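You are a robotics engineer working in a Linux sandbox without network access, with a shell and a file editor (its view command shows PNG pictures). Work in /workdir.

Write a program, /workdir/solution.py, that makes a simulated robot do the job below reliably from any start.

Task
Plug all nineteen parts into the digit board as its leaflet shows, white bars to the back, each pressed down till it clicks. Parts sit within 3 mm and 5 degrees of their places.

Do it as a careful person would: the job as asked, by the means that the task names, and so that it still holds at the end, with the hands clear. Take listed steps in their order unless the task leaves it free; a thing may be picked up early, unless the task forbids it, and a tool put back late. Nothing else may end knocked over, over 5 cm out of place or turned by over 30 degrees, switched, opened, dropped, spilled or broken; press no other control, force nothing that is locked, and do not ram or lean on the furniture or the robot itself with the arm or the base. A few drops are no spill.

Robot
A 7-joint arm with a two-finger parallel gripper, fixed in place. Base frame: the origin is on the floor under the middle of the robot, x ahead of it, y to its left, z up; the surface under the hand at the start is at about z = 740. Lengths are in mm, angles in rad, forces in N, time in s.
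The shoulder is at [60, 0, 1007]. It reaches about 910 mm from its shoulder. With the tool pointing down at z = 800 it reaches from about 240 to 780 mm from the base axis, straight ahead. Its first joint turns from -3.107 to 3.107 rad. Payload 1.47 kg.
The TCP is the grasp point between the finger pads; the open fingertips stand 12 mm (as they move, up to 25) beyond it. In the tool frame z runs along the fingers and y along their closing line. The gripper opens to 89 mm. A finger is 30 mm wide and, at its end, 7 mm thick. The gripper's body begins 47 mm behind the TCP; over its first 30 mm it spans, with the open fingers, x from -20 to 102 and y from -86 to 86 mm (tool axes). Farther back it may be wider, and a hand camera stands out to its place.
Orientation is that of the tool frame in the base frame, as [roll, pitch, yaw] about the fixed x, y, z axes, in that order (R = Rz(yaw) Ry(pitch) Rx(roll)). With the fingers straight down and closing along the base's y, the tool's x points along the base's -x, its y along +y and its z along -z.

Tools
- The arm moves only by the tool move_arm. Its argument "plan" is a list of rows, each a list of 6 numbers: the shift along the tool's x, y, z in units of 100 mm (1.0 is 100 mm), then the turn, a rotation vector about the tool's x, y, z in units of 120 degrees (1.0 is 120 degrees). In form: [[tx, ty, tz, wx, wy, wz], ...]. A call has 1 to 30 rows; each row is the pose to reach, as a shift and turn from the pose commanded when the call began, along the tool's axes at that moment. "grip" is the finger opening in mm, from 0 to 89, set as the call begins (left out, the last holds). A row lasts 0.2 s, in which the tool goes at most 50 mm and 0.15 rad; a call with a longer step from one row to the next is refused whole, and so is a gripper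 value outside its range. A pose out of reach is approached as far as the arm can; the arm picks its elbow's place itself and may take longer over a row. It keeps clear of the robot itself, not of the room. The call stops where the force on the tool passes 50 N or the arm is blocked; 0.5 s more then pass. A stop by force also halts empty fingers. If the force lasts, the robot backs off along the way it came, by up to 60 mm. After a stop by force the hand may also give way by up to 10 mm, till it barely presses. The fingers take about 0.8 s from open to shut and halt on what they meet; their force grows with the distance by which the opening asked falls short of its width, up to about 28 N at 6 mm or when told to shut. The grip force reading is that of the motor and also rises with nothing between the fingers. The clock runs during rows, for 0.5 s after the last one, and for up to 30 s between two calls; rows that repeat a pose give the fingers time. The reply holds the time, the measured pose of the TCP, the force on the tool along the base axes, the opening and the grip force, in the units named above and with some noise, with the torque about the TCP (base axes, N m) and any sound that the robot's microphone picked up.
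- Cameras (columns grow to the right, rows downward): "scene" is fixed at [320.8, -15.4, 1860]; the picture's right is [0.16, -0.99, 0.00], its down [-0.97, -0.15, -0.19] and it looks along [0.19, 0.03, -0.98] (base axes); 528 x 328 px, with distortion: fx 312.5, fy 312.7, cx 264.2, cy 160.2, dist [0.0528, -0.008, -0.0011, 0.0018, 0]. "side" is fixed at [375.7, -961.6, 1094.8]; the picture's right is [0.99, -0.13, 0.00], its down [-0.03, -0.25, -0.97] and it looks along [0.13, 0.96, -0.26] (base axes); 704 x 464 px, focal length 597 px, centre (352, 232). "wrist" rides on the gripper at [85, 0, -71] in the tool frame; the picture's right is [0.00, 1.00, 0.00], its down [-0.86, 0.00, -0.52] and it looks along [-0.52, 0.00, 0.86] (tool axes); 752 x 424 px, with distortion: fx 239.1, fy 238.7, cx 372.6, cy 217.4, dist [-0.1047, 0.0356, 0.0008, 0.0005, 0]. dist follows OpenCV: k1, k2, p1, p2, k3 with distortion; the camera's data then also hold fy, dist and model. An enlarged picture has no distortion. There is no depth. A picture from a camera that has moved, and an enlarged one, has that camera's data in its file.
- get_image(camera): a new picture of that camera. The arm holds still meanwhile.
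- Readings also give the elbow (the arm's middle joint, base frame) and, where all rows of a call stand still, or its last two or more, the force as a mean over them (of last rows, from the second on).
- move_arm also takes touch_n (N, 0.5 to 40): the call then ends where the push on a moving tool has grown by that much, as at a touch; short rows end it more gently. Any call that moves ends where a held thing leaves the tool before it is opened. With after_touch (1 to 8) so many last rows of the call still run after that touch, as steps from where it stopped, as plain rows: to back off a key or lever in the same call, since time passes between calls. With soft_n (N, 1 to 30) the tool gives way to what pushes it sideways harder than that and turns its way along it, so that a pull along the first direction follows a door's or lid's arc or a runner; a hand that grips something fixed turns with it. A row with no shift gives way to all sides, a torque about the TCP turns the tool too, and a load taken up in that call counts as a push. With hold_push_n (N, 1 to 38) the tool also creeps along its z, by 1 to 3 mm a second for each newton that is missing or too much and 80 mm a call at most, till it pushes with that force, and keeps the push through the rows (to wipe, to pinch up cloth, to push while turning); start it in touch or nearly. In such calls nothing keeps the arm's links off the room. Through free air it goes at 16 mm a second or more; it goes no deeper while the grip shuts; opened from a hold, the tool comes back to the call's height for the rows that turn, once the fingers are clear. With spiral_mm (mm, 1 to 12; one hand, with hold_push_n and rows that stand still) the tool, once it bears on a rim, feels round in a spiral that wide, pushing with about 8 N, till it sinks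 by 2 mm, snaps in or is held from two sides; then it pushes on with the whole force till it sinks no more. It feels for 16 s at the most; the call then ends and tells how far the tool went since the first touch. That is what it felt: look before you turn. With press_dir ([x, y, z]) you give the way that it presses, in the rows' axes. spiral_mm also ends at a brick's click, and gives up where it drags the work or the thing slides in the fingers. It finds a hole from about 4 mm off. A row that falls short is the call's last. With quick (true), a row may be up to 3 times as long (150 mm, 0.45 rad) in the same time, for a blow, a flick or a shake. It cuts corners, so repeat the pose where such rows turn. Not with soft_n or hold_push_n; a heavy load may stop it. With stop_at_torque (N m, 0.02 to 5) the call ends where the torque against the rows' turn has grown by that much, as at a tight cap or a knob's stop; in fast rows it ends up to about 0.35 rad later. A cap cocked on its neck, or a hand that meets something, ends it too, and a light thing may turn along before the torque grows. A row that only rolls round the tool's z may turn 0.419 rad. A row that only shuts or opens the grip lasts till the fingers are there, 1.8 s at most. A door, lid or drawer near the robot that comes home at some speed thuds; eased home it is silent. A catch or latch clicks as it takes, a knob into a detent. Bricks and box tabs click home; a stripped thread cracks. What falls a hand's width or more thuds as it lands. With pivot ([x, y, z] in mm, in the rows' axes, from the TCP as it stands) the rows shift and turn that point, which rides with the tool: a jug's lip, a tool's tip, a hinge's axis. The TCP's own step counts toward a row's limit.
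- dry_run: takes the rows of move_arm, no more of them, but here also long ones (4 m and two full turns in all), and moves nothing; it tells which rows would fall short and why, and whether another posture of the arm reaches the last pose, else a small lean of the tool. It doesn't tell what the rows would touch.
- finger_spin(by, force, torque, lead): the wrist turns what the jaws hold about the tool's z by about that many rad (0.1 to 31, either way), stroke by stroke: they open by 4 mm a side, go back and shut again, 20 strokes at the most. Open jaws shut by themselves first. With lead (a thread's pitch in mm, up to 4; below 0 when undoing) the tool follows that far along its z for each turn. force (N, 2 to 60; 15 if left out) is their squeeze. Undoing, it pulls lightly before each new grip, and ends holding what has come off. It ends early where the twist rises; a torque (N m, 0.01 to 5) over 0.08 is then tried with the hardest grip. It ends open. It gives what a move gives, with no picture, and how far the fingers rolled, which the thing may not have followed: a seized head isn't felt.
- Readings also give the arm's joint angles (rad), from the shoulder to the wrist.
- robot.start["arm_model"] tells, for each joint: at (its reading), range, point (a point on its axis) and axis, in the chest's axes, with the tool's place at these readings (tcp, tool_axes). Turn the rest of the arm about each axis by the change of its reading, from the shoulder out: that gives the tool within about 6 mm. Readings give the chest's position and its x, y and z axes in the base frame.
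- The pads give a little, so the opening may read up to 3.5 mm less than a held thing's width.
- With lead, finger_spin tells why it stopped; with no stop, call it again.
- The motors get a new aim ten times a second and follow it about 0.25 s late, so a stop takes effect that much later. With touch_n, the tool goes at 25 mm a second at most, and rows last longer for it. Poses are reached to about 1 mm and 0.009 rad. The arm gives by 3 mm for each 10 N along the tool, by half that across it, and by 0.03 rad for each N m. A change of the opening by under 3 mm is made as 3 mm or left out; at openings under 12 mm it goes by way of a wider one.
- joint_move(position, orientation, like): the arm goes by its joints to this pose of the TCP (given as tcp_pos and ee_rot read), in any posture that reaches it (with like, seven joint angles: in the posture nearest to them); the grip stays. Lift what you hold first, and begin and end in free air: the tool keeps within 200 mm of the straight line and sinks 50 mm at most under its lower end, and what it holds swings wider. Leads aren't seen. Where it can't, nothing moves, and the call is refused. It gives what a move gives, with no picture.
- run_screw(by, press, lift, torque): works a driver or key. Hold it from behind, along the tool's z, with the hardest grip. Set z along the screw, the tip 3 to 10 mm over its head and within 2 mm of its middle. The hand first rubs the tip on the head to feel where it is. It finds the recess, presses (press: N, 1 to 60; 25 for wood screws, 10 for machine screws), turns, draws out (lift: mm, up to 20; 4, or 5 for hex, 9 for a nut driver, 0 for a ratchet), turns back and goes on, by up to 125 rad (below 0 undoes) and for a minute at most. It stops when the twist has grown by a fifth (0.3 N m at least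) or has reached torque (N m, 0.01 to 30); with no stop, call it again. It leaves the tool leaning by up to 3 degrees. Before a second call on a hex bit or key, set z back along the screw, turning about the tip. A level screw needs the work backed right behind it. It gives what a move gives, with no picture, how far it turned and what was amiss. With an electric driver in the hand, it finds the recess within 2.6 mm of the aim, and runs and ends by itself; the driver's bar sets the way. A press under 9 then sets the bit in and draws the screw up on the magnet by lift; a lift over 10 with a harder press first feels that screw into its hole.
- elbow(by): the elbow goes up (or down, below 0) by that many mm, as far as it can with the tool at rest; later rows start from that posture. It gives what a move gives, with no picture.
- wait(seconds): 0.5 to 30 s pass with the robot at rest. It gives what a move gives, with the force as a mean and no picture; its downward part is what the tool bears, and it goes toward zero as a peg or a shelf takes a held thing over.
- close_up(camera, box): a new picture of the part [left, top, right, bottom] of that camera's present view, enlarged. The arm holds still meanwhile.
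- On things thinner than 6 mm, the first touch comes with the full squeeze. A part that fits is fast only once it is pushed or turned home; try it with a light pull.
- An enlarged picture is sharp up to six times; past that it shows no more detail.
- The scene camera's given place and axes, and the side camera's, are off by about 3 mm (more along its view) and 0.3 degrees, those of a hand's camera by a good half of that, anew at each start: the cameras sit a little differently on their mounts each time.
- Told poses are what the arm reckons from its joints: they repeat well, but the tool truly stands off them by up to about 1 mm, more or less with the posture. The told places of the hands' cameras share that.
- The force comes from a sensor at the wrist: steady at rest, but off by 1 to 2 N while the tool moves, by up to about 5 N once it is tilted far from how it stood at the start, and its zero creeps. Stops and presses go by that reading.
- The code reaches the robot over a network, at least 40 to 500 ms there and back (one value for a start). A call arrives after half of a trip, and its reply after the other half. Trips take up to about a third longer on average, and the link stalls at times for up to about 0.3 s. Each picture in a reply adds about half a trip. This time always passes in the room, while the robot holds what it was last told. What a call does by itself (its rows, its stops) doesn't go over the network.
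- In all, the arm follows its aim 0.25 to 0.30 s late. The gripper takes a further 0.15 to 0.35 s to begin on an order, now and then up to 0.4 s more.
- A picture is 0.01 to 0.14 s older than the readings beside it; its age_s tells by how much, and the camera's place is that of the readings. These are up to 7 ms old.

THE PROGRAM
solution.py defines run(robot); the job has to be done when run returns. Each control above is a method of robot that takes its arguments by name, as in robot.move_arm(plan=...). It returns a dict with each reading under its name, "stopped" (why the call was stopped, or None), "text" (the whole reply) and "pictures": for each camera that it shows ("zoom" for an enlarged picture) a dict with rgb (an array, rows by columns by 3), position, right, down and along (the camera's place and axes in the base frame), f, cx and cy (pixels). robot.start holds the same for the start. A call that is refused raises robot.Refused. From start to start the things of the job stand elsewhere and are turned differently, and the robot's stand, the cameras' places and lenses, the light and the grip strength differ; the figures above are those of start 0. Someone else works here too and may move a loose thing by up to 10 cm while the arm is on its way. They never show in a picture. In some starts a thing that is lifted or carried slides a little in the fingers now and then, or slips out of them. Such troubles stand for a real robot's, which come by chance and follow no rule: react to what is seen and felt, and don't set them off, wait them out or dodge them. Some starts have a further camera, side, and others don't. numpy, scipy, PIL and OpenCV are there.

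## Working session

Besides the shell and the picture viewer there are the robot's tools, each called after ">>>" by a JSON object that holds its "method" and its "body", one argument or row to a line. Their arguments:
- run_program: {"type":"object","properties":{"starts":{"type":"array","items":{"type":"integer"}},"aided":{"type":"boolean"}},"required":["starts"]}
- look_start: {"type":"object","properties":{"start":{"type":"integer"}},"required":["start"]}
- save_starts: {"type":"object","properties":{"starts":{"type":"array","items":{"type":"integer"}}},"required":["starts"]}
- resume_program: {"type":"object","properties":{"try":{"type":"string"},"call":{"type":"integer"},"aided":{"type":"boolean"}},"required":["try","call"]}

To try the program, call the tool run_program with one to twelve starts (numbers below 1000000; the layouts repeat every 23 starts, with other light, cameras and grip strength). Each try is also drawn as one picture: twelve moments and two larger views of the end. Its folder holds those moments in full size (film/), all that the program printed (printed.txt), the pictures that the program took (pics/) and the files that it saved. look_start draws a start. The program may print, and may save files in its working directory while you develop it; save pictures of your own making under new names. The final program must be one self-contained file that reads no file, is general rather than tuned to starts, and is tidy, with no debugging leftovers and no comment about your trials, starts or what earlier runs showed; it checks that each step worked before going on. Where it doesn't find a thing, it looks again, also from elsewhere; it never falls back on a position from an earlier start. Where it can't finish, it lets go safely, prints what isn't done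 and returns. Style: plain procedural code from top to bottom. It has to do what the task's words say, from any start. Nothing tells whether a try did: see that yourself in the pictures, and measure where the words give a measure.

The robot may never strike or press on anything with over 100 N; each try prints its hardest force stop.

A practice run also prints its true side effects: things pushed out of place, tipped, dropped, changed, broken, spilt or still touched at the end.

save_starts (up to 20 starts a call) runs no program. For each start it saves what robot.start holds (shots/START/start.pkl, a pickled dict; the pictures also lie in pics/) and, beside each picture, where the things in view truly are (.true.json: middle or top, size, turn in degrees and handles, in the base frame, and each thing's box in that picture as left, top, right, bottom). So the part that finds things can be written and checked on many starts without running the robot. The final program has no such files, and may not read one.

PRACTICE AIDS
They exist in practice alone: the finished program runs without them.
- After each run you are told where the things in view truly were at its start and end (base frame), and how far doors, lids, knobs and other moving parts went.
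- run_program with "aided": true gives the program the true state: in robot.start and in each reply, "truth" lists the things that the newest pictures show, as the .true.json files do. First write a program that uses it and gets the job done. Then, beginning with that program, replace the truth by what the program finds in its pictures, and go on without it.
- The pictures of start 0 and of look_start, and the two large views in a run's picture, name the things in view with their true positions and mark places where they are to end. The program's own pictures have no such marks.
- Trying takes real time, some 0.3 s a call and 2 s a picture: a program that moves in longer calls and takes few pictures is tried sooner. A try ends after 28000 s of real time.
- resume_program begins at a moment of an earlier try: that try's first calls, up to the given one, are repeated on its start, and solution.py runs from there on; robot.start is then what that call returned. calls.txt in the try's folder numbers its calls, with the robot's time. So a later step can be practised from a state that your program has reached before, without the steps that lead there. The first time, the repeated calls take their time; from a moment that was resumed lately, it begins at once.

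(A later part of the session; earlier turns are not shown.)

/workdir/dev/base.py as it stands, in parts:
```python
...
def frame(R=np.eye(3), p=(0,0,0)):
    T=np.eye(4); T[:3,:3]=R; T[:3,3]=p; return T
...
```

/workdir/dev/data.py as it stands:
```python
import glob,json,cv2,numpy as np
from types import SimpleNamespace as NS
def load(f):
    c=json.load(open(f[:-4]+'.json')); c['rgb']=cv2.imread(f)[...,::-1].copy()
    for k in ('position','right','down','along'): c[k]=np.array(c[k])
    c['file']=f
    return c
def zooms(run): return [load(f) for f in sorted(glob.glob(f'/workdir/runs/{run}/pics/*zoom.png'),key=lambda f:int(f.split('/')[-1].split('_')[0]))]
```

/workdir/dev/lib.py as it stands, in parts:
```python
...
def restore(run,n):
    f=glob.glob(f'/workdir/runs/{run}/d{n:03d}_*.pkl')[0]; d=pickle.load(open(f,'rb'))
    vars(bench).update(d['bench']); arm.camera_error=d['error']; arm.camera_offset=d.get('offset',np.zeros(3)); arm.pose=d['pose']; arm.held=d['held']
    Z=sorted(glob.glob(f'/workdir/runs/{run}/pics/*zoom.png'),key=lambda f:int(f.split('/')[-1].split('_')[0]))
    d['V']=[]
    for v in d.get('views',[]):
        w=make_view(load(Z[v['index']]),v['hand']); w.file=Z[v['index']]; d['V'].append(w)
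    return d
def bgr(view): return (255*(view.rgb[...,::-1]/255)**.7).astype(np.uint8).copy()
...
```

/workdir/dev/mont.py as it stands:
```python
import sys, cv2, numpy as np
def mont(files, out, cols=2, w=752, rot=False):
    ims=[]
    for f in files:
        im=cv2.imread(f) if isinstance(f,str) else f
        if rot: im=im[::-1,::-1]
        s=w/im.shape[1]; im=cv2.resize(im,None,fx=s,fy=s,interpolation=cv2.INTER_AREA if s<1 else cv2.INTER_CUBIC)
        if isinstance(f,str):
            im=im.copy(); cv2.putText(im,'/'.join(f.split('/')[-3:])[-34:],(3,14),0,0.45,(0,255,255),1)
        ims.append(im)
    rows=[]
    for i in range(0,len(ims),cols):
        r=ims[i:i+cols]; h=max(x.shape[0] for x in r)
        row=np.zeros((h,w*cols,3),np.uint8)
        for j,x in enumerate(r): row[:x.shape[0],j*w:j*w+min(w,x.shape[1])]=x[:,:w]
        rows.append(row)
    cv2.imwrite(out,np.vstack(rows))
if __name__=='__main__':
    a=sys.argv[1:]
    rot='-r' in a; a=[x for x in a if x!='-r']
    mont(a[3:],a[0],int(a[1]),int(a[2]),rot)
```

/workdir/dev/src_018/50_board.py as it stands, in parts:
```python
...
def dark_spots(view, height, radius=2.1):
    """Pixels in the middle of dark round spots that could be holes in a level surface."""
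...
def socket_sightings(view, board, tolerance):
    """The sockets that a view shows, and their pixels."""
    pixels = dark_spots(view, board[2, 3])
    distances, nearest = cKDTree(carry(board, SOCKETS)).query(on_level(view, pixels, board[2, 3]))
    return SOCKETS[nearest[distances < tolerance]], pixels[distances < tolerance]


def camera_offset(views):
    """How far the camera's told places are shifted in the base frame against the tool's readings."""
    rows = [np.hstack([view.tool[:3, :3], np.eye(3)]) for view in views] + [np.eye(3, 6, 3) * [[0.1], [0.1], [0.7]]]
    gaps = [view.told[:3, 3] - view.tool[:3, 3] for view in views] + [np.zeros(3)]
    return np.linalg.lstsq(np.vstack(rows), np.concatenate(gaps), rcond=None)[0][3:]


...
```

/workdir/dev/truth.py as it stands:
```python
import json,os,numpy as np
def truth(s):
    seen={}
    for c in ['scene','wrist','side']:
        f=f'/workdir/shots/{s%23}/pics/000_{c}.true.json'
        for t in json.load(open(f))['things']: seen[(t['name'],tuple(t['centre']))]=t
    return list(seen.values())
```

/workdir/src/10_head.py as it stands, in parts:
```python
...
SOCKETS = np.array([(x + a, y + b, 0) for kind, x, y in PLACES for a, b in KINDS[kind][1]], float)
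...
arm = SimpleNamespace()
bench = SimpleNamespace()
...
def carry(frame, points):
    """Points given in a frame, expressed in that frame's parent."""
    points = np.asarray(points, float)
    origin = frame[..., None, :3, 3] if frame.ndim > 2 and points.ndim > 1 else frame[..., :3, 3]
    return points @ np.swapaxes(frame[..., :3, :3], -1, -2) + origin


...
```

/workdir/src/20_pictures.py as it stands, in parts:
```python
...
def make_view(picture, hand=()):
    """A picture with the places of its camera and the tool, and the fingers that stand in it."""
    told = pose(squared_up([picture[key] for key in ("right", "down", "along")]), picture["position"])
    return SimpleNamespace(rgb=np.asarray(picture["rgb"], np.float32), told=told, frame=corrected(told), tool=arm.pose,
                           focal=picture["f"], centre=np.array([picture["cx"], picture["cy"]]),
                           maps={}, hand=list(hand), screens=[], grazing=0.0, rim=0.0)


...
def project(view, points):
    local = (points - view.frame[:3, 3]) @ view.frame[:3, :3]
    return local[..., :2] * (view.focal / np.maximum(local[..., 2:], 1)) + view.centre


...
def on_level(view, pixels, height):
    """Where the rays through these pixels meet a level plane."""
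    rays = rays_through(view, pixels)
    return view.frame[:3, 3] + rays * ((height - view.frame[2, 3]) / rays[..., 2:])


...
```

>>> {"method": "run_program", "body": {
  "starts": [33,34,35,36,37,38]
}}

```text
start 33: the program ran to its end; ended at 94 s after 48 calls; force stops 0; side effects: none; picture: runs/021_start33/film.png
truly, at the start (base frame, mm): decoder block middle [666.0, 253.0, 760.0], turned 87.0 degrees; display block middle [683.0, -378.0, 766.0], turned -90.0 degrees; beige resistor block middle [435.0, 73.0, 747.0], turned -81.0 degrees; beige resistor block middle [422.0, -19.0, 747.0], turned -88.0 degrees; beige resistor block middle [532.0, -488.0, 747.0], turned -71.0 degrees; beige resistor block middle [529.0, -430.0, 747.0], turned 145.0 degrees; beige resistor block middle [797.0, -347.0, 747.0], turned 167.0 degrees; beige resistor block middle [802.0, -450.0, 747.0], turned -114.0 degrees; beige resistor block middle [444.0, -387.0, 747.0], turned 86.0 degrees; green button block middle [495.0, 92.0, 754.0], turned -3.0 degrees; blue resistor block middle [577.0, 264.0, 747.0], turned -26.0 degrees; green button block middle [596.0, 93.0, 754.0], turned 0.0 degrees; blue resistor block middle [373.0, -84.0, 747.0], turned 113.0 degrees; green button block middle [393.0, 162.0, 749.0], turned -58.0 degrees; blue resistor block middle [469.0, 270.0, 747.0], turned -20.0 degrees; green button block middle [606.0, -465.0, 749.0], turned -61.0 degrees
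truly, at the end (base frame, mm): decoder block middle [666.0, 253.0, 760.0], turned 87.0 degrees; display block middle [683.0, -378.0, 766.0], turned -90.0 degrees; beige resistor block middle [435.0, 73.0, 747.0], turned -81.0 degrees; beige resistor block middle [422.0, -19.0, 747.0], turned -88.0 degrees; beige resistor block middle [532.0, -488.0, 747.0], turned -71.0 degrees; beige resistor block middle [529.0, -430.0, 747.0], turned 145.0 degrees; beige resistor block middle [797.0, -347.0, 747.0], turned 167.0 degrees; beige resistor block middle [802.0, -450.0, 747.0], turned -114.0 degrees; beige resistor block middle [444.0, -387.0, 747.0], turned 86.0 degrees; green button block middle [495.0, 92.0, 754.0], turned -3.0 degrees; blue resistor block middle [577.0, 264.0, 747.0], turned -26.0 degrees; green button block middle [596.0, 93.0, 754.0], turned 0.0 degrees; blue resistor block middle [373.0, -84.0, 747.0], turned 113.0 degrees; green button block middle [393.0, 162.0, 749.0], turned -58.0 degrees; blue resistor block middle [469.0, 270.0, 747.0], turned -20.0 degrees; green button block middle [606.0, -465.0, 749.0], turned -61.0 degrees
wall start 1798389327.3386424
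board [590.97 -90.5  764.64] 0.01 [1.33 1.28 0.09] [ 2.46 -1.52  1.56] [141.73 140.   129.88]
   REFUSED it found no way there; nothing moved [ 272.  -86. 1003.] [-0.38 -1.   -0.    2.7  -0.    1.35  0.01] from [ 299. -324. 1003.] [-0.91 -0.31 -0.02  2.28 -0.01  1.09  0.01]
  trace [ 272.  -86. 1003.]
  survey d1 14 2 2 7 dis2.1 dec2.3 bei2.0 bei2.1 bei2.2 bei2.1 bei2.1 bei2.1 bei2.1 gre2.1 gre2.2 gre2.0 gre1.9 blu2.2 blu2.3 blu2.2 blu2.2 red2.2 bla2.1 bla1.3 bla1.1 bla1.1
COUNT {'display': 1, 'decoder': 1, 'beige': 7, 'green': 4, 'blue': 4, 'red': 1, 'black': 1}
  g beige [ 799. -343.  748.] [-1. -0. -0.] 2.15 99
  g blue [832. 207. 747.] [-0.99  0.03  0.1 ] 2.24 99
  close d2 2v black [ 358. -176.  745.] q2.07 -> [ 357.6 -176.7  746.1] q2.13 up[-1.    0.1   0.03]
END 0 {'calls': 24, 'pics': 22, 'n': 2, 't': 94.0} {'viewpoints': 2, 'travel': 2, 'photograph': 1, 'find_board': 2, 'read_survey': 45, 'read_close_ups': 1} wall 273.4204318523407 rss 443

start 34: the program ran to its end; ended at 91 s after 46 calls; force stops 0; side effects: none; picture: runs/021_start34/film.png
truly, at the start (base frame, mm): decoder block middle [299.0, 208.0, 760.0], turned 140.0 degrees; display block middle [841.0, -324.0, 760.0], turned 156.0 degrees; beige resistor block middle [400.0, 107.0, 747.0], turned 73.0 degrees; beige resistor block middle [329.0, -68.0, 747.0], turned -65.0 degrees; beige resistor block middle [738.0, -151.0, 747.0], turned 125.0 degrees; beige resistor block middle [688.0, -347.0, 747.0], turned 145.0 degrees; beige resistor block middle [397.0, -143.0, 747.0], turned -127.0 degrees; beige resistor block middle [419.0, -23.0, 747.0], turned 47.0 degrees; beige resistor block middle [259.0, -194.0, 747.0], turned -143.0 degrees; green button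 block middle [328.0, 71.0, 749.0], turned 168.0 degrees; blue resistor block middle [459.0, 146.0, 752.0], turned -175.0 degrees; green button block middle [749.0, 340.0, 749.0], turned -14.0 degrees; blue resistor block middle [780.0, 269.0, 747.0], turned 129.0 degrees; green button block middle [567.0, 203.0, 749.0], turned 84.0 degrees; blue resistor block middle [600.0, 381.0, 747.0], turned 103.0 degrees; green button block middle [748.0, -224.0, 749.0], turned 177.0 degrees
truly, at the end (base frame, mm): decoder block middle [299.0, 208.0, 760.0], turned 140.0 degrees; display block middle [841.0, -324.0, 760.0], turned 156.0 degrees; beige resistor block middle [400.0, 107.0, 747.0], turned 73.0 degrees; beige resistor block middle [329.0, -68.0, 747.0], turned -65.0 degrees; beige resistor block middle [738.0, -151.0, 747.0], turned 125.0 degrees; beige resistor block middle [688.0, -347.0, 747.0], turned 145.0 degrees; beige resistor block middle [397.0, -143.0, 747.0], turned -127.0 degrees; beige resistor block middle [419.0, -23.0, 747.0], turned 47.0 degrees; beige resistor block middle [259.0, -194.0, 747.0], turned -143.0 degrees; green button block middle [328.0, 71.0, 749.0], turned 168.0 degrees; blue resistor block middle [459.0, 146.0, 752.0], turned -175.0 degrees; green button block middle [749.0, 340.0, 749.0], turned -14.0 degrees; blue resistor block middle [780.0, 269.0, 747.0], turned 129.0 degrees; green button block middle [567.0, 203.0, 749.0], turned 84.0 degrees; blue resistor block middle [600.0, 381.0, 747.0], turned 103.0 degrees; green button block middle [748.0, -224.0, 749.0], turned 177.0 degrees
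wall start 1798389325.5864549
board [591.49   9.8  765.01] -0.07 [ 0.25  1.67 -0.06] [-0.22  2.75 -0.28] [143.78 140.   129.81]
  survey d1 14 2 2 7 dis2.2 dec2.1 bei2.2 bei2.2 bei2.1 bei2.1 bei2.2 bei2.2 bei2.1 gre2.2 gre2.2 gre2.2 gre2.1 blu2.2 blu2.2 blu2.2 blu2.2 red2.2 bla2.0 bla1.2 bla1.1
COUNT {'display': 1, 'decoder': 1, 'beige': 7, 'green': 4, 'blue': 4, 'red': 1, 'black': 1}
  g beige [ 692. -344.  748.] [-1. -0. -0.] 2.16 6.3
  g green [750. 336. 750.] [ 1. -0.  0.] 2.19 99
  g green [572. 203. 750.] [-1.  0.  0.] 2.25 5.8
  g green [ 749. -221.  750.] [-1. -0. -0.] 2.14 6.2
  g blue [607. 383. 748.] [-1. -0.  0.] 2.22 5.8
  g blue [460. 151. 752.] [-0.94 -0.35  0.02] 2.2 5.8
  close d2 2v black [ 387. -221.  747.] q2.01 -> [ 386.7 -220.6  745.3] q2.13 up[ 1.    0.04 -0.05]
END 0 {'calls': 22, 'pics': 22, 'n': 2, 't': 90.4} {'viewpoints': 2, 'travel': 2, 'photograph': 1, 'find_board': 3, 'read_survey': 35, 'read_close_ups': 1} wall 244.74586844444275 rss 446

start 35: the program ran to its end; ended at 83 s after 44 calls; force stops 0; side effects: none; picture: runs/021_start35/film.png
truly, at the start (base frame, mm): decoder block middle [554.0, 368.0, 760.0], turned 19.0 degrees; display block middle [824.0, -332.0, 760.0], turned 147.0 degrees; beige resistor block middle [729.0, 96.0, 747.0], turned -111.0 degrees; beige resistor block middle [291.0, -176.0, 747.0], turned 144.0 degrees; beige resistor block middle [680.0, -352.0, 747.0], turned 96.0 degrees; beige resistor block middle [338.0, -251.0, 747.0], turned -27.0 degrees; beige resistor block middle [373.0, -127.0, 747.0], turned 51.0 degrees; beige resistor block middle [595.0, -357.0, 747.0], turned -22.0 degrees; beige resistor block middle [740.0, -108.0, 747.0], turned -49.0 degrees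; green button block middle [374.0, 44.0, 749.0], turned 1.0 degrees; blue resistor block middle [431.0, 96.0, 747.0], turned 38.0 degrees; green button block middle [738.0, 193.0, 749.0], turned -17.0 degrees; blue resistor block middle [649.0, 372.0, 747.0], turned -81.0 degrees; green button block middle [739.0, 20.0, 749.0], turned 35.0 degrees; blue resistor block middle [314.0, 173.0, 747.0], turned 124.0 degrees; green button block middle [474.0, -382.0, 749.0], turned -124.0 degrees
truly, at the end (base frame, mm): decoder block middle [554.0, 368.0, 760.0], turned 19.0 degrees; display block middle [824.0, -332.0, 760.0], turned 147.0 degrees; beige resistor block middle [729.0, 96.0, 747.0], turned -111.0 degrees; beige resistor block middle [291.0, -176.0, 747.0], turned 144.0 degrees; beige resistor block middle [680.0, -352.0, 747.0], turned 96.0 degrees; beige resistor block middle [338.0, -251.0, 747.0], turned -27.0 degrees; beige resistor block middle [373.0, -127.0, 747.0], turned 51.0 degrees; beige resistor block middle [595.0, -357.0, 747.0], turned -22.0 degrees; beige resistor block middle [740.0, -108.0, 747.0], turned -49.0 degrees; green button block middle [374.0, 44.0, 749.0], turned 1.0 degrees; blue resistor block middle [431.0, 96.0, 747.0], turned 38.0 degrees; green button block middle [738.0, 193.0, 749.0], turned -17.0 degrees; blue resistor block middle [649.0, 372.0, 747.0], turned -81.0 degrees; green button block middle [739.0, 20.0, 749.0], turned 35.0 degrees; blue resistor block middle [314.0, 173.0, 747.0], turned 124.0 degrees; green button block middle [474.0, -382.0, 749.0], turned -124.0 degrees
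wall start 1798389319.6971936
board [590.36  10.45 764.15] 0.21 [0.89 0.97 0.14] [ 0.37 -0.24  2.44] [140.29 140.   128.71]
  survey d1 14 2 2 5 dis2.2 dec2.2 bei2.3 bei2.1 bei2.0 bei2.0 bei2.1 bei2.1 bei2.1 gre2.2 gre2.1 gre2.2 gre2.2 blu2.2 blu2.2 blu2.1 blu2.2 red2.1 bla2.0 bla1.3 bla1.2 bla1.2
COUNT {'display': 1, 'decoder': 1, 'beige': 7, 'green': 4, 'blue': 4, 'red': 1, 'black': 1}
  close d2 2v black [ 437. -141.  746.] q2.02 -> [ 436.3 -140.7  746. ] q2.15 up[ 1.   -0.09  0.03]
END 0 {'calls': 22, 'pics': 22, 'n': 2, 't': 83.2} {'viewpoints': 2, 'travel': 1, 'photograph': 1, 'find_board': 3, 'read_survey': 27, 'read_close_ups': 2} wall 195.38249945640564 rss 438

start 36: the program ran to its end; ended at 102 s after 48 calls; force stops 0; side effects: none; picture: runs/021_start36/film.png
truly, at the start (base frame, mm): decoder block middle [735.0, 73.0, 760.0], turned 23.0 degrees; display block middle [683.0, -278.0, 766.0], turned -90.0 degrees; beige resistor block middle [518.0, 371.0, 747.0], turned -79.0 degrees; beige resistor block middle [486.0, -362.0, 747.0], turned -106.0 degrees; beige resistor block middle [625.0, -170.0, 759.0], turned -35.0 degrees; beige resistor block middle [445.0, -360.0, 747.0], turned -118.0 degrees; beige resistor block middle [747.0, -203.0, 747.0], turned -10.0 degrees; beige resistor block middle [818.0, -278.0, 747.0], turned -12.0 degrees; beige resistor block middle [723.0, -121.0, 752.0], turned -172.0 degrees; green button block middle [346.0, 92.0, 749.0], turned 27.0 degrees; blue resistor block middle [574.0, 192.0, 751.0], turned 0.0 degrees; green button block middle [426.0, -9.0, 749.0], turned -76.0 degrees; blue resistor block middle [362.0, 155.0, 747.0], turned -9.0 degrees; green button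 block middle [596.0, 379.0, 749.0], turned 62.0 degrees; blue resistor block middle [798.0, 262.0, 747.0], turned -136.0 degrees; green button block middle [735.0, -61.0, 749.0], turned -73.0 degrees
truly, at the end (base frame, mm): decoder block middle [735.0, 73.0, 760.0], turned 23.0 degrees; display block middle [683.0, -278.0, 766.0], turned -90.0 degrees; beige resistor block middle [518.0, 371.0, 747.0], turned -79.0 degrees; beige resistor block middle [486.0, -362.0, 747.0], turned -106.0 degrees; beige resistor block middle [625.0, -170.0, 759.0], turned -35.0 degrees; beige resistor block middle [445.0, -360.0, 747.0], turned -118.0 degrees; beige resistor block middle [747.0, -203.0, 747.0], turned -10.0 degrees; beige resistor block middle [818.0, -278.0, 747.0], turned -12.0 degrees; beige resistor block middle [723.0, -121.0, 752.0], turned -172.0 degrees; green button block middle [346.0, 92.0, 749.0], turned 27.0 degrees; blue resistor block middle [574.0, 192.0, 751.0], turned 0.0 degrees; green button block middle [426.0, -9.0, 749.0], turned -76.0 degrees; blue resistor block middle [362.0, 155.0, 747.0], turned -9.0 degrees; green button block middle [596.0, 379.0, 749.0], turned 62.0 degrees; blue resistor block middle [798.0, 262.0, 747.0], turned -136.0 degrees; green button block middle [735.0, -61.0, 749.0], turned -73.0 degrees
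wall start 1798389346.4547522
board [590.2   10.04 763.36] -0.28 [0.4  2.17 0.33] [-0.03 -0.47 -1.45] [148.46 140.   122.78]
  survey d1 14 2 2 7 dis2.1 dec2.3 bei2.1 bei2.1 bei2.1 bei2.1 bei2.0 bei2.0 bei1.8 gre2.2 gre2.2 gre2.2 gre2.2 blu2.0 blu2.1 blu2.2 blu1.9 red2.2 bla1.8 bla1.4 bla1.3 bla1.3 bla1.1 bla1.1 bla1.0
COUNT {'display': 1, 'decoder': 1, 'beige': 7, 'green': 4, 'blue': 4, 'red': 1, 'black': 1}
  g beige [ 818. -283.  746.] [-1.  0.  0.] 2.11 99
  g beige [ 746. -209.  746.] [1. 0. 0.] 2.05 99
  g beige [ 723. -117.  750.] [ 0.93 -0.04 -0.37] 2.11 99
  g blue [795. 264. 749.] [-0.99  0.13  0.01] 2.03 99
  close d2 2v black [ 333. -145.  745.] q1.83 -> [ 333.2 -145.2  745.5] q2.10 up[ 1.   -0.02 -0.07]
END 0 {'calls': 24, 'pics': 22, 'n': 2, 't': 101.0} {'viewpoints': 2, 'travel': 2, 'photograph': 1, 'find_board': 3, 'read_survey': 47, 'read_close_ups': 1} wall 259.9621560573578 rss 440

start 37: the program ran to its end; ended at 105 s after 49 calls; force stops 0; side effects: none; picture: runs/021_start37/film.png
truly, at the start (base frame, mm): decoder block middle [849.0, 195.0, 760.0], turned -41.0 degrees; display block middle [378.0, -83.0, 760.0], turned -148.0 degrees; beige resistor block middle [490.0, 263.0, 747.0], turned 76.0 degrees; beige resistor block middle [405.0, -192.0, 747.0], turned -3.0 degrees; beige resistor block middle [428.0, -303.0, 747.0], turned 148.0 degrees; beige resistor block middle [443.0, -486.0, 747.0], turned -141.0 degrees; beige resistor block middle [281.0, -344.0, 747.0], turned -105.0 degrees; beige resistor block middle [480.0, -495.0, 747.0], turned -68.0 degrees; beige resistor block middle [728.0, 13.0, 747.0], turned -46.0 degrees; green button block middle [563.0, 273.0, 749.0], turned 58.0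 degrees; blue resistor block middle [641.0, 275.0, 747.0], turned 120.0 degrees; green button block middle [451.0, -67.0, 749.0], turned 173.0 degrees; blue resistor block middle [448.0, 54.0, 749.0], turned -76.0 degrees; green button block middle [773.0, 173.0, 749.0], turned -12.0 degrees; blue resistor block middle [285.0, 44.0, 747.0], turned 136.0 degrees; green button block middle [733.0, -211.0, 751.0], turned 72.0 degrees
truly, at the end (base frame, mm): decoder block middle [849.0, 195.0, 760.0], turned -41.0 degrees; display block middle [378.0, -83.0, 760.0], turned -148.0 degrees; beige resistor block middle [490.0, 263.0, 747.0], turned 76.0 degrees; beige resistor block middle [405.0, -192.0, 747.0], turned -3.0 degrees; beige resistor block middle [428.0, -303.0, 747.0], turned 148.0 degrees; beige resistor block middle [443.0, -486.0, 747.0], turned -141.0 degrees; beige resistor block middle [281.0, -344.0, 747.0], turned -105.0 degrees; beige resistor block middle [480.0, -495.0, 747.0], turned -68.0 degrees; beige resistor block middle [728.0, 13.0, 747.0], turned -46.0 degrees; green button block middle [563.0, 273.0, 749.0], turned 58.0 degrees; blue resistor block middle [641.0, 275.0, 747.0], turned 120.0 degrees; green button block middle [451.0, -67.0, 749.0], turned 173.0 degrees; blue resistor block middle [448.0, 54.0, 749.0], turned -76.0 degrees; green button block middle [773.0, 173.0, 749.0], turned -12.0 degrees; blue resistor block middle [285.0, 44.0, 747.0], turned 136.0 degrees; green button block middle [733.0, -211.0, 751.0], turned 72.0 degrees
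wall start 1798389338.1741824
board [589.98 -91.33 764.76] 0.06 [ 0.31 -1.85 -0.02] [ 1.39 -0.03 -0.37] [150.93 140.   123.43]
   REFUSED it found no way there; nothing moved [ 268.  -89. 1003.] [-0.4  -1.01 -0.    2.7   0.    1.36 -0.01] from [ 293. -325. 1003.] [-0.91 -0.33 -0.03  2.29 -0.02  1.09  0.01]
  trace [ 268.  -89. 1003.]
  survey d1 14 2 2 11 dis2.1 dec2.3 bei2.1 bei2.0 bei2.1 bei2.1 bei2.2 bei2.1 bei2.1 gre2.2 gre2.2 gre2.2 gre2.2 blu2.1 blu2.2 blu2.2 blu2.2 red2.2 bla1.9 bla1.4 bla1.3 bla1.2 bla1.1
COUNT {'display': 1, 'decoder': 1, 'beige': 7, 'green': 4, 'blue': 4, 'red': 1, 'black': 1}
  g decoder [850. 194. 765.] [-0. -0.  1.] 2.25 99
  g beige [724.   8. 748.] [-1. -0.  0.] 2.15 5.5
  g green [772. 167. 750.] [-1.  0. -0.] 2.16 6.3
  g green [451. -64. 750.] [-1. -0. -0.] 2.17 5.8
  close d2 2v black [ 806. -357.  747.] q1.93 -> [ 806.9 -356.7  746.8] q2.16 up[ 1. -0. -0.]
END 0 {'calls': 22, 'pics': 22, 'n': 2, 't': 104.5} {'viewpoints': 2, 'travel': 2, 'photograph': 1, 'find_board': 3, 'read_survey': 39, 'read_close_ups': 2} wall 254.12714743614197 rss 444

start 38: the program ran to its end; ended at 91 s after 46 calls; force stops 0; side effects: none; picture: runs/021_start38/film.png
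truly, at the start (base frame, mm): decoder block middle [374.0, 82.0, 760.0], turned 8.0 degrees; display block middle [730.0, -382.0, 761.0], turned 39.0 degrees; beige resistor block middle [382.0, -27.0, 747.0], turned -40.0 degrees; beige resistor block middle [405.0, -126.0, 747.0], turned -89.0 degrees; beige resistor block middle [390.0, -409.0, 747.0], turned 72.0 degrees; beige resistor block middle [505.0, -435.0, 747.0], turned 124.0 degrees; beige resistor block middle [400.0, -335.0, 747.0], turned -133.0 degrees; beige resistor block middle [821.0, -297.0, 747.0], turned 10.0 degrees; beige resistor block middle [304.0, -153.0, 747.0], turned -139.0 degrees; green button block middle [773.0, 211.0, 749.0], turned -21.0 degrees; blue resistor block middle [764.0, 296.0, 747.0], turned 102.0 degrees; green button block middle [307.0, 117.0, 749.0], turned 113.0 degrees; blue resistor block middle [626.0, 300.0, 747.0], turned 100.0 degrees; green button block middle [532.0, 307.0, 749.0], turned 178.0 degrees; blue resistor block middle [413.0, 174.0, 747.0], turned 100.0 degrees; green button block middle [523.0, -222.0, 762.0], turned 94.0 degrees
truly, at the end (base frame, mm): decoder block middle [374.0, 82.0, 760.0], turned 8.0 degrees; display block middle [730.0, -382.0, 761.0], turned 39.0 degrees; beige resistor block middle [382.0, -27.0, 747.0], turned -40.0 degrees; beige resistor block middle [405.0, -126.0, 747.0], turned -89.0 degrees; beige resistor block middle [390.0, -409.0, 747.0], turned 72.0 degrees; beige resistor block middle [505.0, -435.0, 747.0], turned 124.0 degrees; beige resistor block middle [400.0, -335.0, 747.0], turned -133.0 degrees; beige resistor block middle [821.0, -297.0, 747.0], turned 10.0 degrees; beige resistor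 block middle [304.0, -153.0, 747.0], turned -139.0 degrees; green button block middle [773.0, 211.0, 749.0], turned -21.0 degrees; blue resistor block middle [764.0, 296.0, 747.0], turned 102.0 degrees; green button block middle [307.0, 117.0, 749.0], turned 113.0 degrees; blue resistor block middle [626.0, 300.0, 747.0], turned 100.0 degrees; green button block middle [532.0, 307.0, 749.0], turned 178.0 degrees; blue resistor block middle [413.0, 174.0, 747.0], turned 100.0 degrees; green button block middle [523.0, -222.0, 762.0], turned 94.0 degrees
wall start 1798389329.9977286
board [589.26 -40.22 763.23] -0.21 [ 1.32  1.56 -0.09] [ 1.18 -0.67  0.  ] [149.75 140.   125.33]
  survey d1 14 2 2 7 dis2.0 dec2.3 bei2.1 bei2.2 bei2.1 bei2.1 bei2.1 bei2.0 bei1.9 gre2.1 gre2.1 gre2.2 gre2.1 blu2.2 blu2.2 blu2.2 blu2.1 red2.1 bla2.0 bla1.3 bla1.1
COUNT {'display': 1, 'decoder': 1, 'beige': 7, 'green': 4, 'blue': 4, 'red': 1, 'black': 1}
  g beige [ 821. -302.  746.] [-1.  0.  0.] 2.19 99
  g green [771. 207. 748.] [-1.  0.  0.] 2.19 6.9
  g blue [631. 301. 746.] [-1.  0. -0.] 2.19 5.8
  g black [ 451. -182.  748.] [ 0.95  0.3  -0.01] 2.01 5.9
  close d2 2v black [ 451. -182.  748.] q2.01 -> [ 451.4 -181.8  748.3] q2.15 up[0.96 0.29 0.02]
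END 0 {'calls': 22, 'pics': 22, 'n': 2, 't': 90.8} {'viewpoints': 2, 'travel': 2, 'photograph': 1, 'find_board': 3, 'read_survey': 30, 'read_close_ups': 1} wall 243.01515913009644 rss 442
```

>>> {"method": "run_program", "body": {
  "starts": [39,40,41,42,43,44]
}}

```text
start 39: the program ran to its end; ended at 106 s after 46 calls; force stops 0; side effects: none; picture: runs/022_start39/film.png
truly, at the start (base frame, mm): decoder block middle [315.0, -45.0, 760.0], turned 14.0 degrees; display block middle [580.0, -514.0, 760.0], turned -5.0 degrees; beige resistor block middle [392.0, -19.0, 747.0], turned 54.0 degrees; beige resistor block middle [756.0, -498.0, 747.0], turned -7.0 degrees; beige resistor block middle [413.0, -327.0, 747.0], turned 164.0 degrees; beige resistor block middle [815.0, -432.0, 747.0], turned -104.0 degrees; beige resistor block middle [416.0, -431.0, 747.0], turned 40.0 degrees; beige resistor block middle [733.0, -283.0, 747.0], turned 72.0 degrees; beige resistor block middle [452.0, -246.0, 747.0], turned 8.0 degrees; green button block middle [363.0, 47.0, 749.0], turned 1.0 degrees; blue resistor block middle [648.0, 215.0, 747.0], turned -81.0 degrees; green button block middle [458.0, -78.0, 749.0], turned -156.0 degrees; blue resistor block middle [403.0, 119.0, 747.0], turned 22.0 degrees; green button block middle [731.0, -63.0, 749.0], turned -39.0 degrees; blue resistor block middle [357.0, -129.0, 747.0], turned -37.0 degrees; green button block middle [674.0, -503.0, 749.0], turned 63.0 degrees
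truly, at the end (base frame, mm): decoder block middle [315.0, -45.0, 760.0], turned 14.0 degrees; display block middle [580.0, -514.0, 760.0], turned -5.0 degrees; beige resistor block middle [392.0, -19.0, 747.0], turned 54.0 degrees; beige resistor block middle [756.0, -498.0, 747.0], turned -7.0 degrees; beige resistor block middle [413.0, -327.0, 747.0], turned 164.0 degrees; beige resistor block middle [815.0, -432.0, 747.0], turned -104.0 degrees; beige resistor block middle [416.0, -431.0, 747.0], turned 40.0 degrees; beige resistor block middle [733.0, -283.0, 747.0], turned 72.0 degrees; beige resistor block middle [452.0, -246.0, 747.0], turned 8.0 degrees; green button block middle [363.0, 47.0, 749.0], turned 1.0 degrees; blue resistor block middle [648.0, 215.0, 747.0], turned -81.0 degrees; green button block middle [458.0, -78.0, 749.0], turned -156.0 degrees; blue resistor block middle [403.0, 119.0, 747.0], turned 22.0 degrees; green button block middle [731.0, -63.0, 749.0], turned -39.0 degrees; blue resistor block middle [357.0, -129.0, 747.0], turned -37.0 degrees; green button block middle [674.0, -503.0, 749.0], turned 63.0 degrees
wall start 1798389653.2103071
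board [ 589.62 -140.15  764.26] -0.06 [ 0.23 -1.38 -0.08] [ 1.53 -0.16  4.83] [146.1  140.   123.18]
   REFUSED it found no way there; nothing moved [ 272. -127. 1003.] [-0.54 -0.92 -0.    2.67  0.    1.3  -0.  ] from [ 298. -370. 1002.] [-0.96 -0.19 -0.03  2.16 -0.01  1.08  0.01]
  trace [ 272. -127. 1003.]
  survey d1 14 2 2 8 dis2.2 dec2.3 bei2.2 bei2.1 bei2.2 bei2.1 bei2.2 bei2.2 bei2.2 gre2.3 gre2.2 gre2.2 gre2.2 blu2.2 blu2.3 blu2.1 blu2.1 red2.2 bla2.1
COUNT {'display': 1, 'decoder': 1, 'beige': 7, 'green': 4, 'blue': 4, 'red': 1, 'black': 1}
  g beige [ 452. -251.  747.] [-1.  0.  0.] 2.16 6.5
  g beige [ 755. -504.  747.] [-1.  0.  0.] 2.24 99
  g green [456. -75. 749.] [-1. -0. -0.] 2.15 99
  close d2 2v black [ 367. -210.  746.] q2.09 -> [ 367.3 -210.2  746.4] q2.16 up[-1.   -0.09  0.03]
END 0 {'calls': 22, 'pics': 22, 'n': 2, 't': 105.5} {'viewpoints': 2, 'travel': 1, 'photograph': 1, 'find_board': 2, 'read_survey': 32, 'read_close_ups': 1} wall 267.7803542613983 rss 441

start 40: the program ran to its end; ended at 86 s after 46 calls; force stops 0; side effects: none; picture: runs/022_start40/film.png
truly, at the start (base frame, mm): decoder block middle [680.0, 267.0, 766.0], turned -90.0 degrees; display block middle [745.0, -311.0, 764.0], turned 66.0 degrees; beige resistor block middle [739.0, 192.0, 747.0], turned -19.0 degrees; beige resistor block middle [412.0, -290.0, 747.0], turned 119.0 degrees; beige resistor block middle [432.0, -127.0, 747.0], turned 28.0 degrees; beige resistor block middle [737.0, -33.0, 747.0], turned -66.0 degrees; beige resistor block middle [369.0, -200.0, 747.0], turned 36.0 degrees; beige resistor block middle [802.0, -245.0, 747.0], turned -86.0 degrees; beige resistor block middle [726.0, 48.0, 747.0], turned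 41.0 degrees; green button block middle [423.0, 86.0, 749.0], turned -83.0 degrees; blue resistor block middle [344.0, 213.0, 747.0], turned 156.0 degrees; green button block middle [419.0, 151.0, 749.0], turned 86.0 degrees; blue resistor block middle [573.0, 350.0, 747.0], turned 80.0 degrees; green button block middle [525.0, 372.0, 749.0], turned 163.0 degrees; blue resistor block middle [743.0, 354.0, 747.0], turned -72.0 degrees; green button block middle [542.0, -361.0, 749.0], turned 129.0 degrees
truly, at the end (base frame, mm): decoder block middle [680.0, 267.0, 766.0], turned -90.0 degrees; display block middle [745.0, -311.0, 764.0], turned 66.0 degrees; beige resistor block middle [739.0, 192.0, 747.0], turned -19.0 degrees; beige resistor block middle [412.0, -290.0, 747.0], turned 119.0 degrees; beige resistor block middle [432.0, -127.0, 747.0], turned 28.0 degrees; beige resistor block middle [737.0, -33.0, 747.0], turned -66.0 degrees; beige resistor block middle [369.0, -200.0, 747.0], turned 36.0 degrees; beige resistor block middle [802.0, -245.0, 747.0], turned -86.0 degrees; beige resistor block middle [726.0, 48.0, 747.0], turned 41.0 degrees; green button block middle [423.0, 86.0, 749.0], turned -83.0 degrees; blue resistor block middle [344.0, 213.0, 747.0], turned 156.0 degrees; green button block middle [419.0, 151.0, 749.0], turned 86.0 degrees; blue resistor block middle [573.0, 350.0, 747.0], turned 80.0 degrees; green button block middle [525.0, 372.0, 749.0], turned 163.0 degrees; blue resistor block middle [743.0, 354.0, 747.0], turned -72.0 degrees; green button block middle [542.0, -361.0, 749.0], turned 129.0 degrees
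wall start 1798389687.8894527
board [590.13  10.07 765.13] 0.14 [-1.93 -0.58  0.07] [ 0.33 -1.1   1.56] [154.15 140.   121.03]
  survey d1 14 2 2 6 dis2.1 dec2.3 bei2.1 bei2.1 bei2.1 bei2.0 bei2.1 bei2.1 bei2.2 gre2.2 gre2.2 gre2.1 gre2.2 blu2.2 blu2.2 blu2.2 blu2.1 red2.2 bla2.1 bla1.5 bla1.3 bla1.2
COUNT {'display': 1, 'decoder': 1, 'beige': 7, 'green': 4, 'blue': 4, 'red': 1, 'black': 1}
  g blue [577. 349. 748.] [-1.  0.  0.] 2.16 21.1
  close d2 2v black [429. -45. 746.] q2.13 -> [429.3 -44.1 746.6] q2.15 up[-1.    0.05  0.06]
END 0 {'calls': 22, 'pics': 22, 'n': 2, 't': 85.6} {'viewpoints': 2, 'travel': 1, 'photograph': 0, 'find_board': 2, 'read_survey': 23, 'read_close_ups': 2} wall 216.3240282535553 rss 441

start 41: the program ran to its end; ended at 86 s after 48 calls; force stops 0; side effects: none; picture: runs/022_start41/film.png
truly, at the start (base frame, mm): decoder block middle [415.0, 304.0, 760.0], turned 0.0 degrees; display block middle [735.0, 45.0, 760.0], turned -92.0 degrees; beige resistor block middle [741.0, 184.0, 747.0], turned -104.0 degrees; beige resistor block middle [535.0, -262.0, 747.0], turned 110.0 degrees; beige resistor block middle [708.0, -296.0, 747.0], turned -145.0 degrees; beige resistor block middle [806.0, -166.0, 747.0], turned 130.0 degrees; beige resistor block middle [428.0, 60.0, 747.0], turned -72.0 degrees; beige resistor block middle [407.0, -194.0, 747.0], turned 46.0 degrees; beige resistor block middle [326.0, 41.0, 747.0], turned -60.0 degrees; green button block middle [527.0, 455.0, 749.0], turned 54.0 degrees; blue resistor block middle [541.0, 293.0, 761.0], turned 83.0 degrees; green button block middle [406.0, 433.0, 749.0], turned -11.0 degrees; blue resistor block middle [760.0, 359.0, 747.0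], turned 16.0 degrees; green button block middle [659.0, 466.0, 749.0], turned -153.0 degrees; blue resistor block middle [596.0, 487.0, 747.0], turned 6.0 degrees; green button block middle [440.0, -20.0, 751.0], turned 160.0 degrees
truly, at the end (base frame, mm): decoder block middle [415.0, 304.0, 760.0], turned 0.0 degrees; display block middle [735.0, 45.0, 760.0], turned -92.0 degrees; beige resistor block middle [741.0, 184.0, 747.0], turned -104.0 degrees; beige resistor block middle [535.0, -262.0, 747.0], turned 110.0 degrees; beige resistor block middle [708.0, -296.0, 747.0], turned -145.0 degrees; beige resistor block middle [806.0, -166.0, 747.0], turned 130.0 degrees; beige resistor block middle [428.0, 60.0, 747.0], turned -72.0 degrees; beige resistor block middle [407.0, -194.0, 747.0], turned 46.0 degrees; beige resistor block middle [326.0, 41.0, 747.0], turned -60.0 degrees; green button block middle [527.0, 455.0, 749.0], turned 54.0 degrees; blue resistor block middle [541.0, 293.0, 761.0], turned 83.0 degrees; green button block middle [406.0, 433.0, 749.0], turned -11.0 degrees; blue resistor block middle [760.0, 359.0, 747.0], turned 16.0 degrees; green button block middle [659.0, 466.0, 749.0], turned -153.0 degrees; blue resistor block middle [596.0, 487.0, 747.0], turned 6.0 degrees; green button block middle [440.0, -20.0, 751.0], turned 160.0 degrees
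wall start 1798389654.1725192
board [589.94 110.13 764.18] -0.19 [-1.64 -1.34  0.05] [-1.43  1.46  2.05] [142.4  140.   123.12]
   REFUSED it found no way there; nothing moved [ 272. -142. 1002.] [-0.59 -0.88 -0.    2.65  0.    1.28 -0.01] from [569.  89. 941.] [ 0.23  0.25 -0.06  1.79  0.02  1.19 -0.04]
  trace [ 272. -142. 1002.]
  survey d1 14 2 2 6 dis2.1 dec2.2 bei2.0 bei2.1 bei2.1 bei2.1 bei2.1 bei2.1 bei1.9 gre2.1 gre2.1 gre2.1 gre2.2 blu2.2 blu2.2 blu2.1 blu2.2 red2.2 bla1.9 bla1.3 bla1.3 bla1.2 bla1.1
COUNT {'display': 1, 'decoder': 1, 'beige': 7, 'green': 4, 'blue': 4, 'red': 1, 'black': 1}
  g green [658. 469. 749.] [-1.  0. -0.] 2.12 7.0
  g blue [762. 353. 747.] [-1.  0.  0.] 2.23 99
  g red [748. 101. 746.] [-1.  0. -0.] 2.21 50.9
  g black [738. -43. 746.] [-0.99 -0.12  0.01] 1.94 4.1
  close d2 2v black [738. -43. 746.] q1.94 -> [738.3 -43.5 746.8] q2.09 up[-1.   -0.09  0.03]
END 0 {'calls': 22, 'pics': 22, 'n': 2, 't': 86.1} {'viewpoints': 2, 'travel': 1, 'photograph': 0, 'find_board': 2, 'read_survey': 31, 'read_close_ups': 3} wall 235.63680481910706 rss 436

start 42: the program ran to its end; ended at 95 s after 44 calls; force stops 0; side effects: none; picture: runs/022_start42/film.png
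truly, at the start (base frame, mm): decoder block middle [390.0, 111.0, 760.0], turned -175.0 degrees; display block middle [727.0, -351.0, 760.0], turned 143.0 degrees; beige resistor block middle [754.0, 306.0, 747.0], turned 104.0 degrees; beige resistor block middle [491.0, -340.0, 747.0], turned 96.0 degrees; beige resistor block middle [425.0, -68.0, 747.0], turned -90.0 degrees; beige resistor block middle [394.0, -280.0, 747.0], turned 23.0 degrees; beige resistor block middle [344.0, -130.0, 747.0], turned -147.0 degrees; beige resistor block middle [733.0, -9.0, 747.0], turned 59.0 degrees; beige resistor block middle [786.0, -252.0, 747.0], turned -105.0 degrees; green button block middle [610.0, 375.0, 749.0], turned -158.0 degrees; blue resistor block middle [402.0, -9.0, 747.0], turned 68.0 degrees; green button block middle [792.0, 336.0, 749.0], turned 104.0 degrees; blue resistor block middle [652.0, 204.0, 747.0], turned 73.0 degrees; green button block middle [741.0, 193.0, 749.0], turned -27.0 degrees; blue resistor block middle [499.0, 368.0, 747.0], turned 109.0 degrees; green button block middle [557.0, -172.0, 757.0], turned -152.0 degrees
truly, at the end (base frame, mm): decoder block middle [390.0, 111.0, 760.0], turned -175.0 degrees; display block middle [727.0, -351.0, 760.0], turned 143.0 degrees; beige resistor block middle [754.0, 306.0, 747.0], turned 104.0 degrees; beige resistor block middle [491.0, -340.0, 747.0], turned 96.0 degrees; beige resistor block middle [425.0, -68.0, 747.0], turned -90.0 degrees; beige resistor block middle [394.0, -280.0, 747.0], turned 23.0 degrees; beige resistor block middle [344.0, -130.0, 747.0], turned -147.0 degrees; beige resistor block middle [733.0, -9.0, 747.0], turned 59.0 degrees; beige resistor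 block middle [786.0, -252.0, 747.0], turned -105.0 degrees; green button block middle [610.0, 375.0, 749.0], turned -158.0 degrees; blue resistor block middle [402.0, -9.0, 747.0], turned 68.0 degrees; green button block middle [792.0, 336.0, 749.0], turned 104.0 degrees; blue resistor block middle [652.0, 204.0, 747.0], turned 73.0 degrees; green button block middle [741.0, 193.0, 749.0], turned -27.0 degrees; blue resistor block middle [499.0, 368.0, 747.0], turned 109.0 degrees; green button block middle [557.0, -172.0, 757.0], turned -152.0 degrees
wall start 1798389652.604033
board [589.68  10.04 764.52] 0.11 [ 1.45 -0.96  0.21] [0.64 1.28 0.83] [150.29 140.   119.64]
  survey d1 14 2 2 7 dis2.2 dec2.3 bei2.1 bei2.1 bei2.2 bei2.1 bei2.0 bei2.2 bei2.1 gre2.2 gre2.1 gre2.2 gre2.1 blu2.2 blu2.2 blu2.2 blu2.2 red2.2 bla2.0 bla1.3 bla1.1 bla1.1
COUNT {'display': 1, 'decoder': 1, 'beige': 7, 'green': 4, 'blue': 4, 'red': 1, 'black': 1}
  g green [ 554. -170.  761.] [-0.62 -0.5   0.6 ] 2.1 4.1
  g blue [503. 369. 748.] [-1. -0.  0.] 2.2 5.8
  g blue [657. 202. 748.] [-1. -0.  0.] 2.24 6.0
  g blue [443. 222. 748.] [-1. -0. -0.] 2.2 5.8
  close d2 2v black [ 360. -225.  747.] q1.97 -> [ 360.  -224.6  746.5] q2.13 up[ 1.   -0.09  0.  ]
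END 0 {'calls': 22, 'pics': 22, 'n': 2, 't': 94.1} {'viewpoints': 2, 'travel': 1, 'photograph': 0, 'find_board': 2, 'read_survey': 41, 'read_close_ups': 2} wall 257.65377378463745 rss 449

start 43: the program ran to its end; ended at 100 s after 49 calls; force stops 0; side effects: none; picture: runs/022_start43/film.png
truly, at the start (base frame, mm): decoder block middle [680.0, 267.0, 766.0], turned -90.0 degrees; display block middle [816.0, -244.0, 760.0], turned -88.0 degrees; beige resistor block middle [395.0, 236.0, 747.0], turned 92.0 degrees; beige resistor block middle [768.0, -352.0, 747.0], turned -150.0 degrees; beige resistor block middle [328.0, -250.0, 747.0], turned -137.0 degrees; beige resistor block middle [319.0, -34.0, 747.0], turned 127.0 degrees; beige resistor block middle [342.0, -120.0, 747.0], turned 114.0 degrees; beige resistor block middle [426.0, -165.0, 747.0], turned -117.0 degrees; beige resistor block middle [639.0, -372.0, 747.0], turned 142.0 degrees; green button block middle [790.0, 308.0, 749.0], turned -151.0 degrees; blue resistor block middle [427.0, 384.0, 747.0], turned 63.0 degrees; green button block middle [346.0, 68.0, 749.0], turned -145.0 degrees; blue resistor block middle [744.0, 78.0, 747.0], turned 3.0 degrees; green button block middle [286.0, 165.0, 749.0], turned 148.0 degrees; blue resistor block middle [645.0, 376.0, 747.0], turned 81.0 degrees; green button block middle [435.0, -362.0, 749.0], turned 120.0 degrees
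truly, at the end (base frame, mm): decoder block middle [680.0, 267.0, 766.0], turned -90.0 degrees; display block middle [816.0, -244.0, 760.0], turned -88.0 degrees; beige resistor block middle [395.0, 236.0, 747.0], turned 92.0 degrees; beige resistor block middle [768.0, -352.0, 747.0], turned -150.0 degrees; beige resistor block middle [328.0, -250.0, 747.0], turned -137.0 degrees; beige resistor block middle [319.0, -34.0, 747.0], turned 127.0 degrees; beige resistor block middle [342.0, -120.0, 747.0], turned 114.0 degrees; beige resistor block middle [426.0, -165.0, 747.0], turned -117.0 degrees; beige resistor block middle [639.0, -372.0, 747.0], turned 142.0 degrees; green button block middle [790.0, 308.0, 749.0], turned -151.0 degrees; blue resistor block middle [427.0, 384.0, 747.0], turned 63.0 degrees; green button block middle [346.0, 68.0, 749.0], turned -145.0 degrees; blue resistor block middle [744.0, 78.0, 747.0], turned 3.0 degrees; green button block middle [286.0, 165.0, 749.0], turned 148.0 degrees; blue resistor block middle [645.0, 376.0, 747.0], turned 81.0 degrees; green button block middle [435.0, -362.0, 749.0], turned 120.0 degrees
wall start 1798389683.439948
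board [589.97   9.61 763.1 ] 0.08 [-0.9   1.92 -0.07] [ 0.61  0.25 -1.73] [166.81 140.   114.01]
  survey d1 14 2 2 9 dis2.2 dec2.3 bei2.1 bei2.1 bei2.1 bei2.1 bei2.1 bei1.9 bei2.1 gre2.2 gre2.1 gre2.1 gre2.1 blu2.2 blu2.2 blu2.3 blu2.2 red2.1 bla1.9 bla1.3 bla1.3 bla1.0
COUNT {'display': 1, 'decoder': 1, 'beige': 7, 'green': 4, 'blue': 4, 'red': 1, 'black': 1}
  g green [787. 311. 748.] [-1. -0. -0.] 2.18 99
  close d2 2v black [ 353. -190.  745.] q1.94 -> [ 352.4 -189.1  744.7] q2.17 up[-1.    0.01  0.1 ]
END 0 {'calls': 24, 'pics': 22, 'n': 2, 't': 99.6} {'viewpoints': 2, 'travel': 1, 'photograph': 1, 'find_board': 2, 'read_survey': 28, 'read_close_ups': 2} wall 239.5969681739807 rss 441

start 44: the program ran to its end; ended at 112 s after 48 calls; force stops 0; side effects: none; picture: runs/022_start44/film.png
truly, at the start (base frame, mm): decoder block middle [372.0, 233.0, 760.0], turned 176.0 degrees; display block middle [683.0, -178.0, 766.0], turned -90.0 degrees; beige resistor block middle [501.0, 476.0, 747.0], turned -68.0 degrees; beige resistor block middle [343.0, -43.0, 747.0], turned 139.0 degrees; beige resistor block middle [565.0, -254.0, 747.0], turned 36.0 degrees; beige resistor block middle [533.0, -72.0, 751.0], turned -180.0 degrees; beige resistor block middle [779.0, -180.0, 747.0], turned 125.0 degrees; beige resistor block middle [743.0, -86.0, 747.0], turned -172.0 degrees; beige resistor block middle [648.0, -299.0, 747.0], turned -64.0 degrees; green button block middle [302.0, 405.0, 749.0], turned -122.0 degrees; blue resistor block middle [379.0, 331.0, 747.0], turned 126.0 degrees; green button block middle [348.0, 140.0, 749.0], turned -87.0 degrees; blue resistor block middle [399.0, 57.0, 747.0], turned -85.0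 degrees; green button block middle [736.0, 181.0, 749.0], turned -91.0 degrees; blue resistor block middle [633.0, 458.0, 747.0], turned -154.0 degrees; green button block middle [371.0, -201.0, 749.0], turned -158.0 degrees
truly, at the end (base frame, mm): decoder block middle [372.0, 233.0, 760.0], turned 176.0 degrees; display block middle [683.0, -178.0, 766.0], turned -90.0 degrees; beige resistor block middle [501.0, 476.0, 747.0], turned -68.0 degrees; beige resistor block middle [343.0, -43.0, 747.0], turned 139.0 degrees; beige resistor block middle [565.0, -254.0, 747.0], turned 36.0 degrees; beige resistor block middle [533.0, -72.0, 751.0], turned -180.0 degrees; beige resistor block middle [779.0, -180.0, 747.0], turned 125.0 degrees; beige resistor block middle [743.0, -86.0, 747.0], turned -172.0 degrees; beige resistor block middle [648.0, -299.0, 747.0], turned -64.0 degrees; green button block middle [302.0, 405.0, 749.0], turned -122.0 degrees; blue resistor block middle [379.0, 331.0, 747.0], turned 126.0 degrees; green button block middle [348.0, 140.0, 749.0], turned -87.0 degrees; blue resistor block middle [399.0, 57.0, 747.0], turned -85.0 degrees; green button block middle [736.0, 181.0, 749.0], turned -91.0 degrees; blue resistor block middle [633.0, 458.0, 747.0], turned -154.0 degrees; green button block middle [371.0, -201.0, 749.0], turned -158.0 degrees
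wall start 1798389651.716595
board [590.44 110.29 764.72] 0.18 [1.28 0.32 0.12] [-0.43 -1.27  0.16] [149.23 140.   121.63]
   REFUSED it found no way there; nothing moved [ 278. -143. 1003.] [-0.58 -0.86 -0.    2.64 -0.    1.27  0.  ] from [573.  92. 941.] [ 0.17  0.26  0.    1.78 -0.    1.19 -0.02]
  trace [ 278. -143. 1003.]
  survey d1 14 2 2 5 dis2.0 dec2.1 bei2.1 bei2.1 bei2.0 bei2.0 bei2.1 bei2.0 bei1.9 gre2.2 gre2.2 gre2.0 gre2.2 blu2.1 blu2.2 blu2.1 blu2.3 red2.3 bla1.9 bla1.4 bla1.2
COUNT {'display': 1, 'decoder': 1, 'beige': 7, 'green': 4, 'blue': 4, 'red': 1, 'black': 1}
  close d2 2v black [ 435. -293.  746.] q1.88 -> [ 434.8 -293.   746.1] q2.19 up[-1.    0.03 -0.06]
END 0 {'calls': 22, 'pics': 22, 'n': 2, 't': 111.0} {'viewpoints': 2, 'travel': 1, 'photograph': 0, 'find_board': 2, 'read_survey': 45, 'read_close_ups': 2} wall 275.2960877418518 rss 449
```

```bash
cd /workdir/dev; export OMP_NUM_THREADS=1; cat > k1.py <<'EOF'
from lib import *
run=sys.argv[1]; d=restore(run,1); first=d['views'][0]['index']
Z=sorted(glob.glob(f'/workdir/runs/{run}/pics/*zoom.png'),key=lambda f:int(f.split('/')[-1].split('_')[0]))
off=arm.camera_offset.copy(); print(bench.board[:3,3],np.degrees(bench.board[1,0]),np.degrees(Rotation.from_matrix(arm.camera_error[:3,:3]).as_rotvec()))
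V=[make_view(load(z)) for z in Z[first-6:first]]; ims=[]
for v in V:
    s,p=socket_sightings(v,bench.board,5); e=on_level(v,p,bench.board[2,3])-carry(bench.board,s); print(len(s),np.median(e,0),np.abs(e).mean(0),v.frame[:3,3].round())
    im=bgr(v)
    for q in dark_spots(v,764): cv2.circle(im,tuple(q.round().astype(int)),5,(0,255,0),1)
    for q in project(v,carry(bench.board,SOCKETS)): cv2.circle(im,tuple(q.round().astype(int)),1,(0,0,255),-1)
    ims.append(im)
cv2.imwrite('/tmp/o.png',np.vstack([np.hstack(ims[i:i+2]) for i in (0,2,4)]))
EOF
python3 k1.py 019_start6
```

```text
[589.12 109.72 763.58] 0.757117707430963 [ 0.14  0.37 -0.55]
41 [-0.04  0.01  0.  ] [0.12 0.11 0.  ] [ 578.   51. 1097.]
41 [0.3  0.28 0.  ] [0.33 0.27 0.  ] [ 587.  112. 1016.]
25 [ 0.3  -0.09  0.  ] [0.33 0.15 0.  ] [ 587.  180. 1007.]
33 [-0.05 -0.29  0.  ] [0.08 0.24 0.  ] [ 590.   44. 1007.]
41 [-0.12  0.01  0.  ] [0.13 0.07 0.  ] [ 517.  112. 1006.]
33 [-0.25  0.05  0.  ] [0.26 0.13 0.  ] [ 656.  112. 1007.]
```

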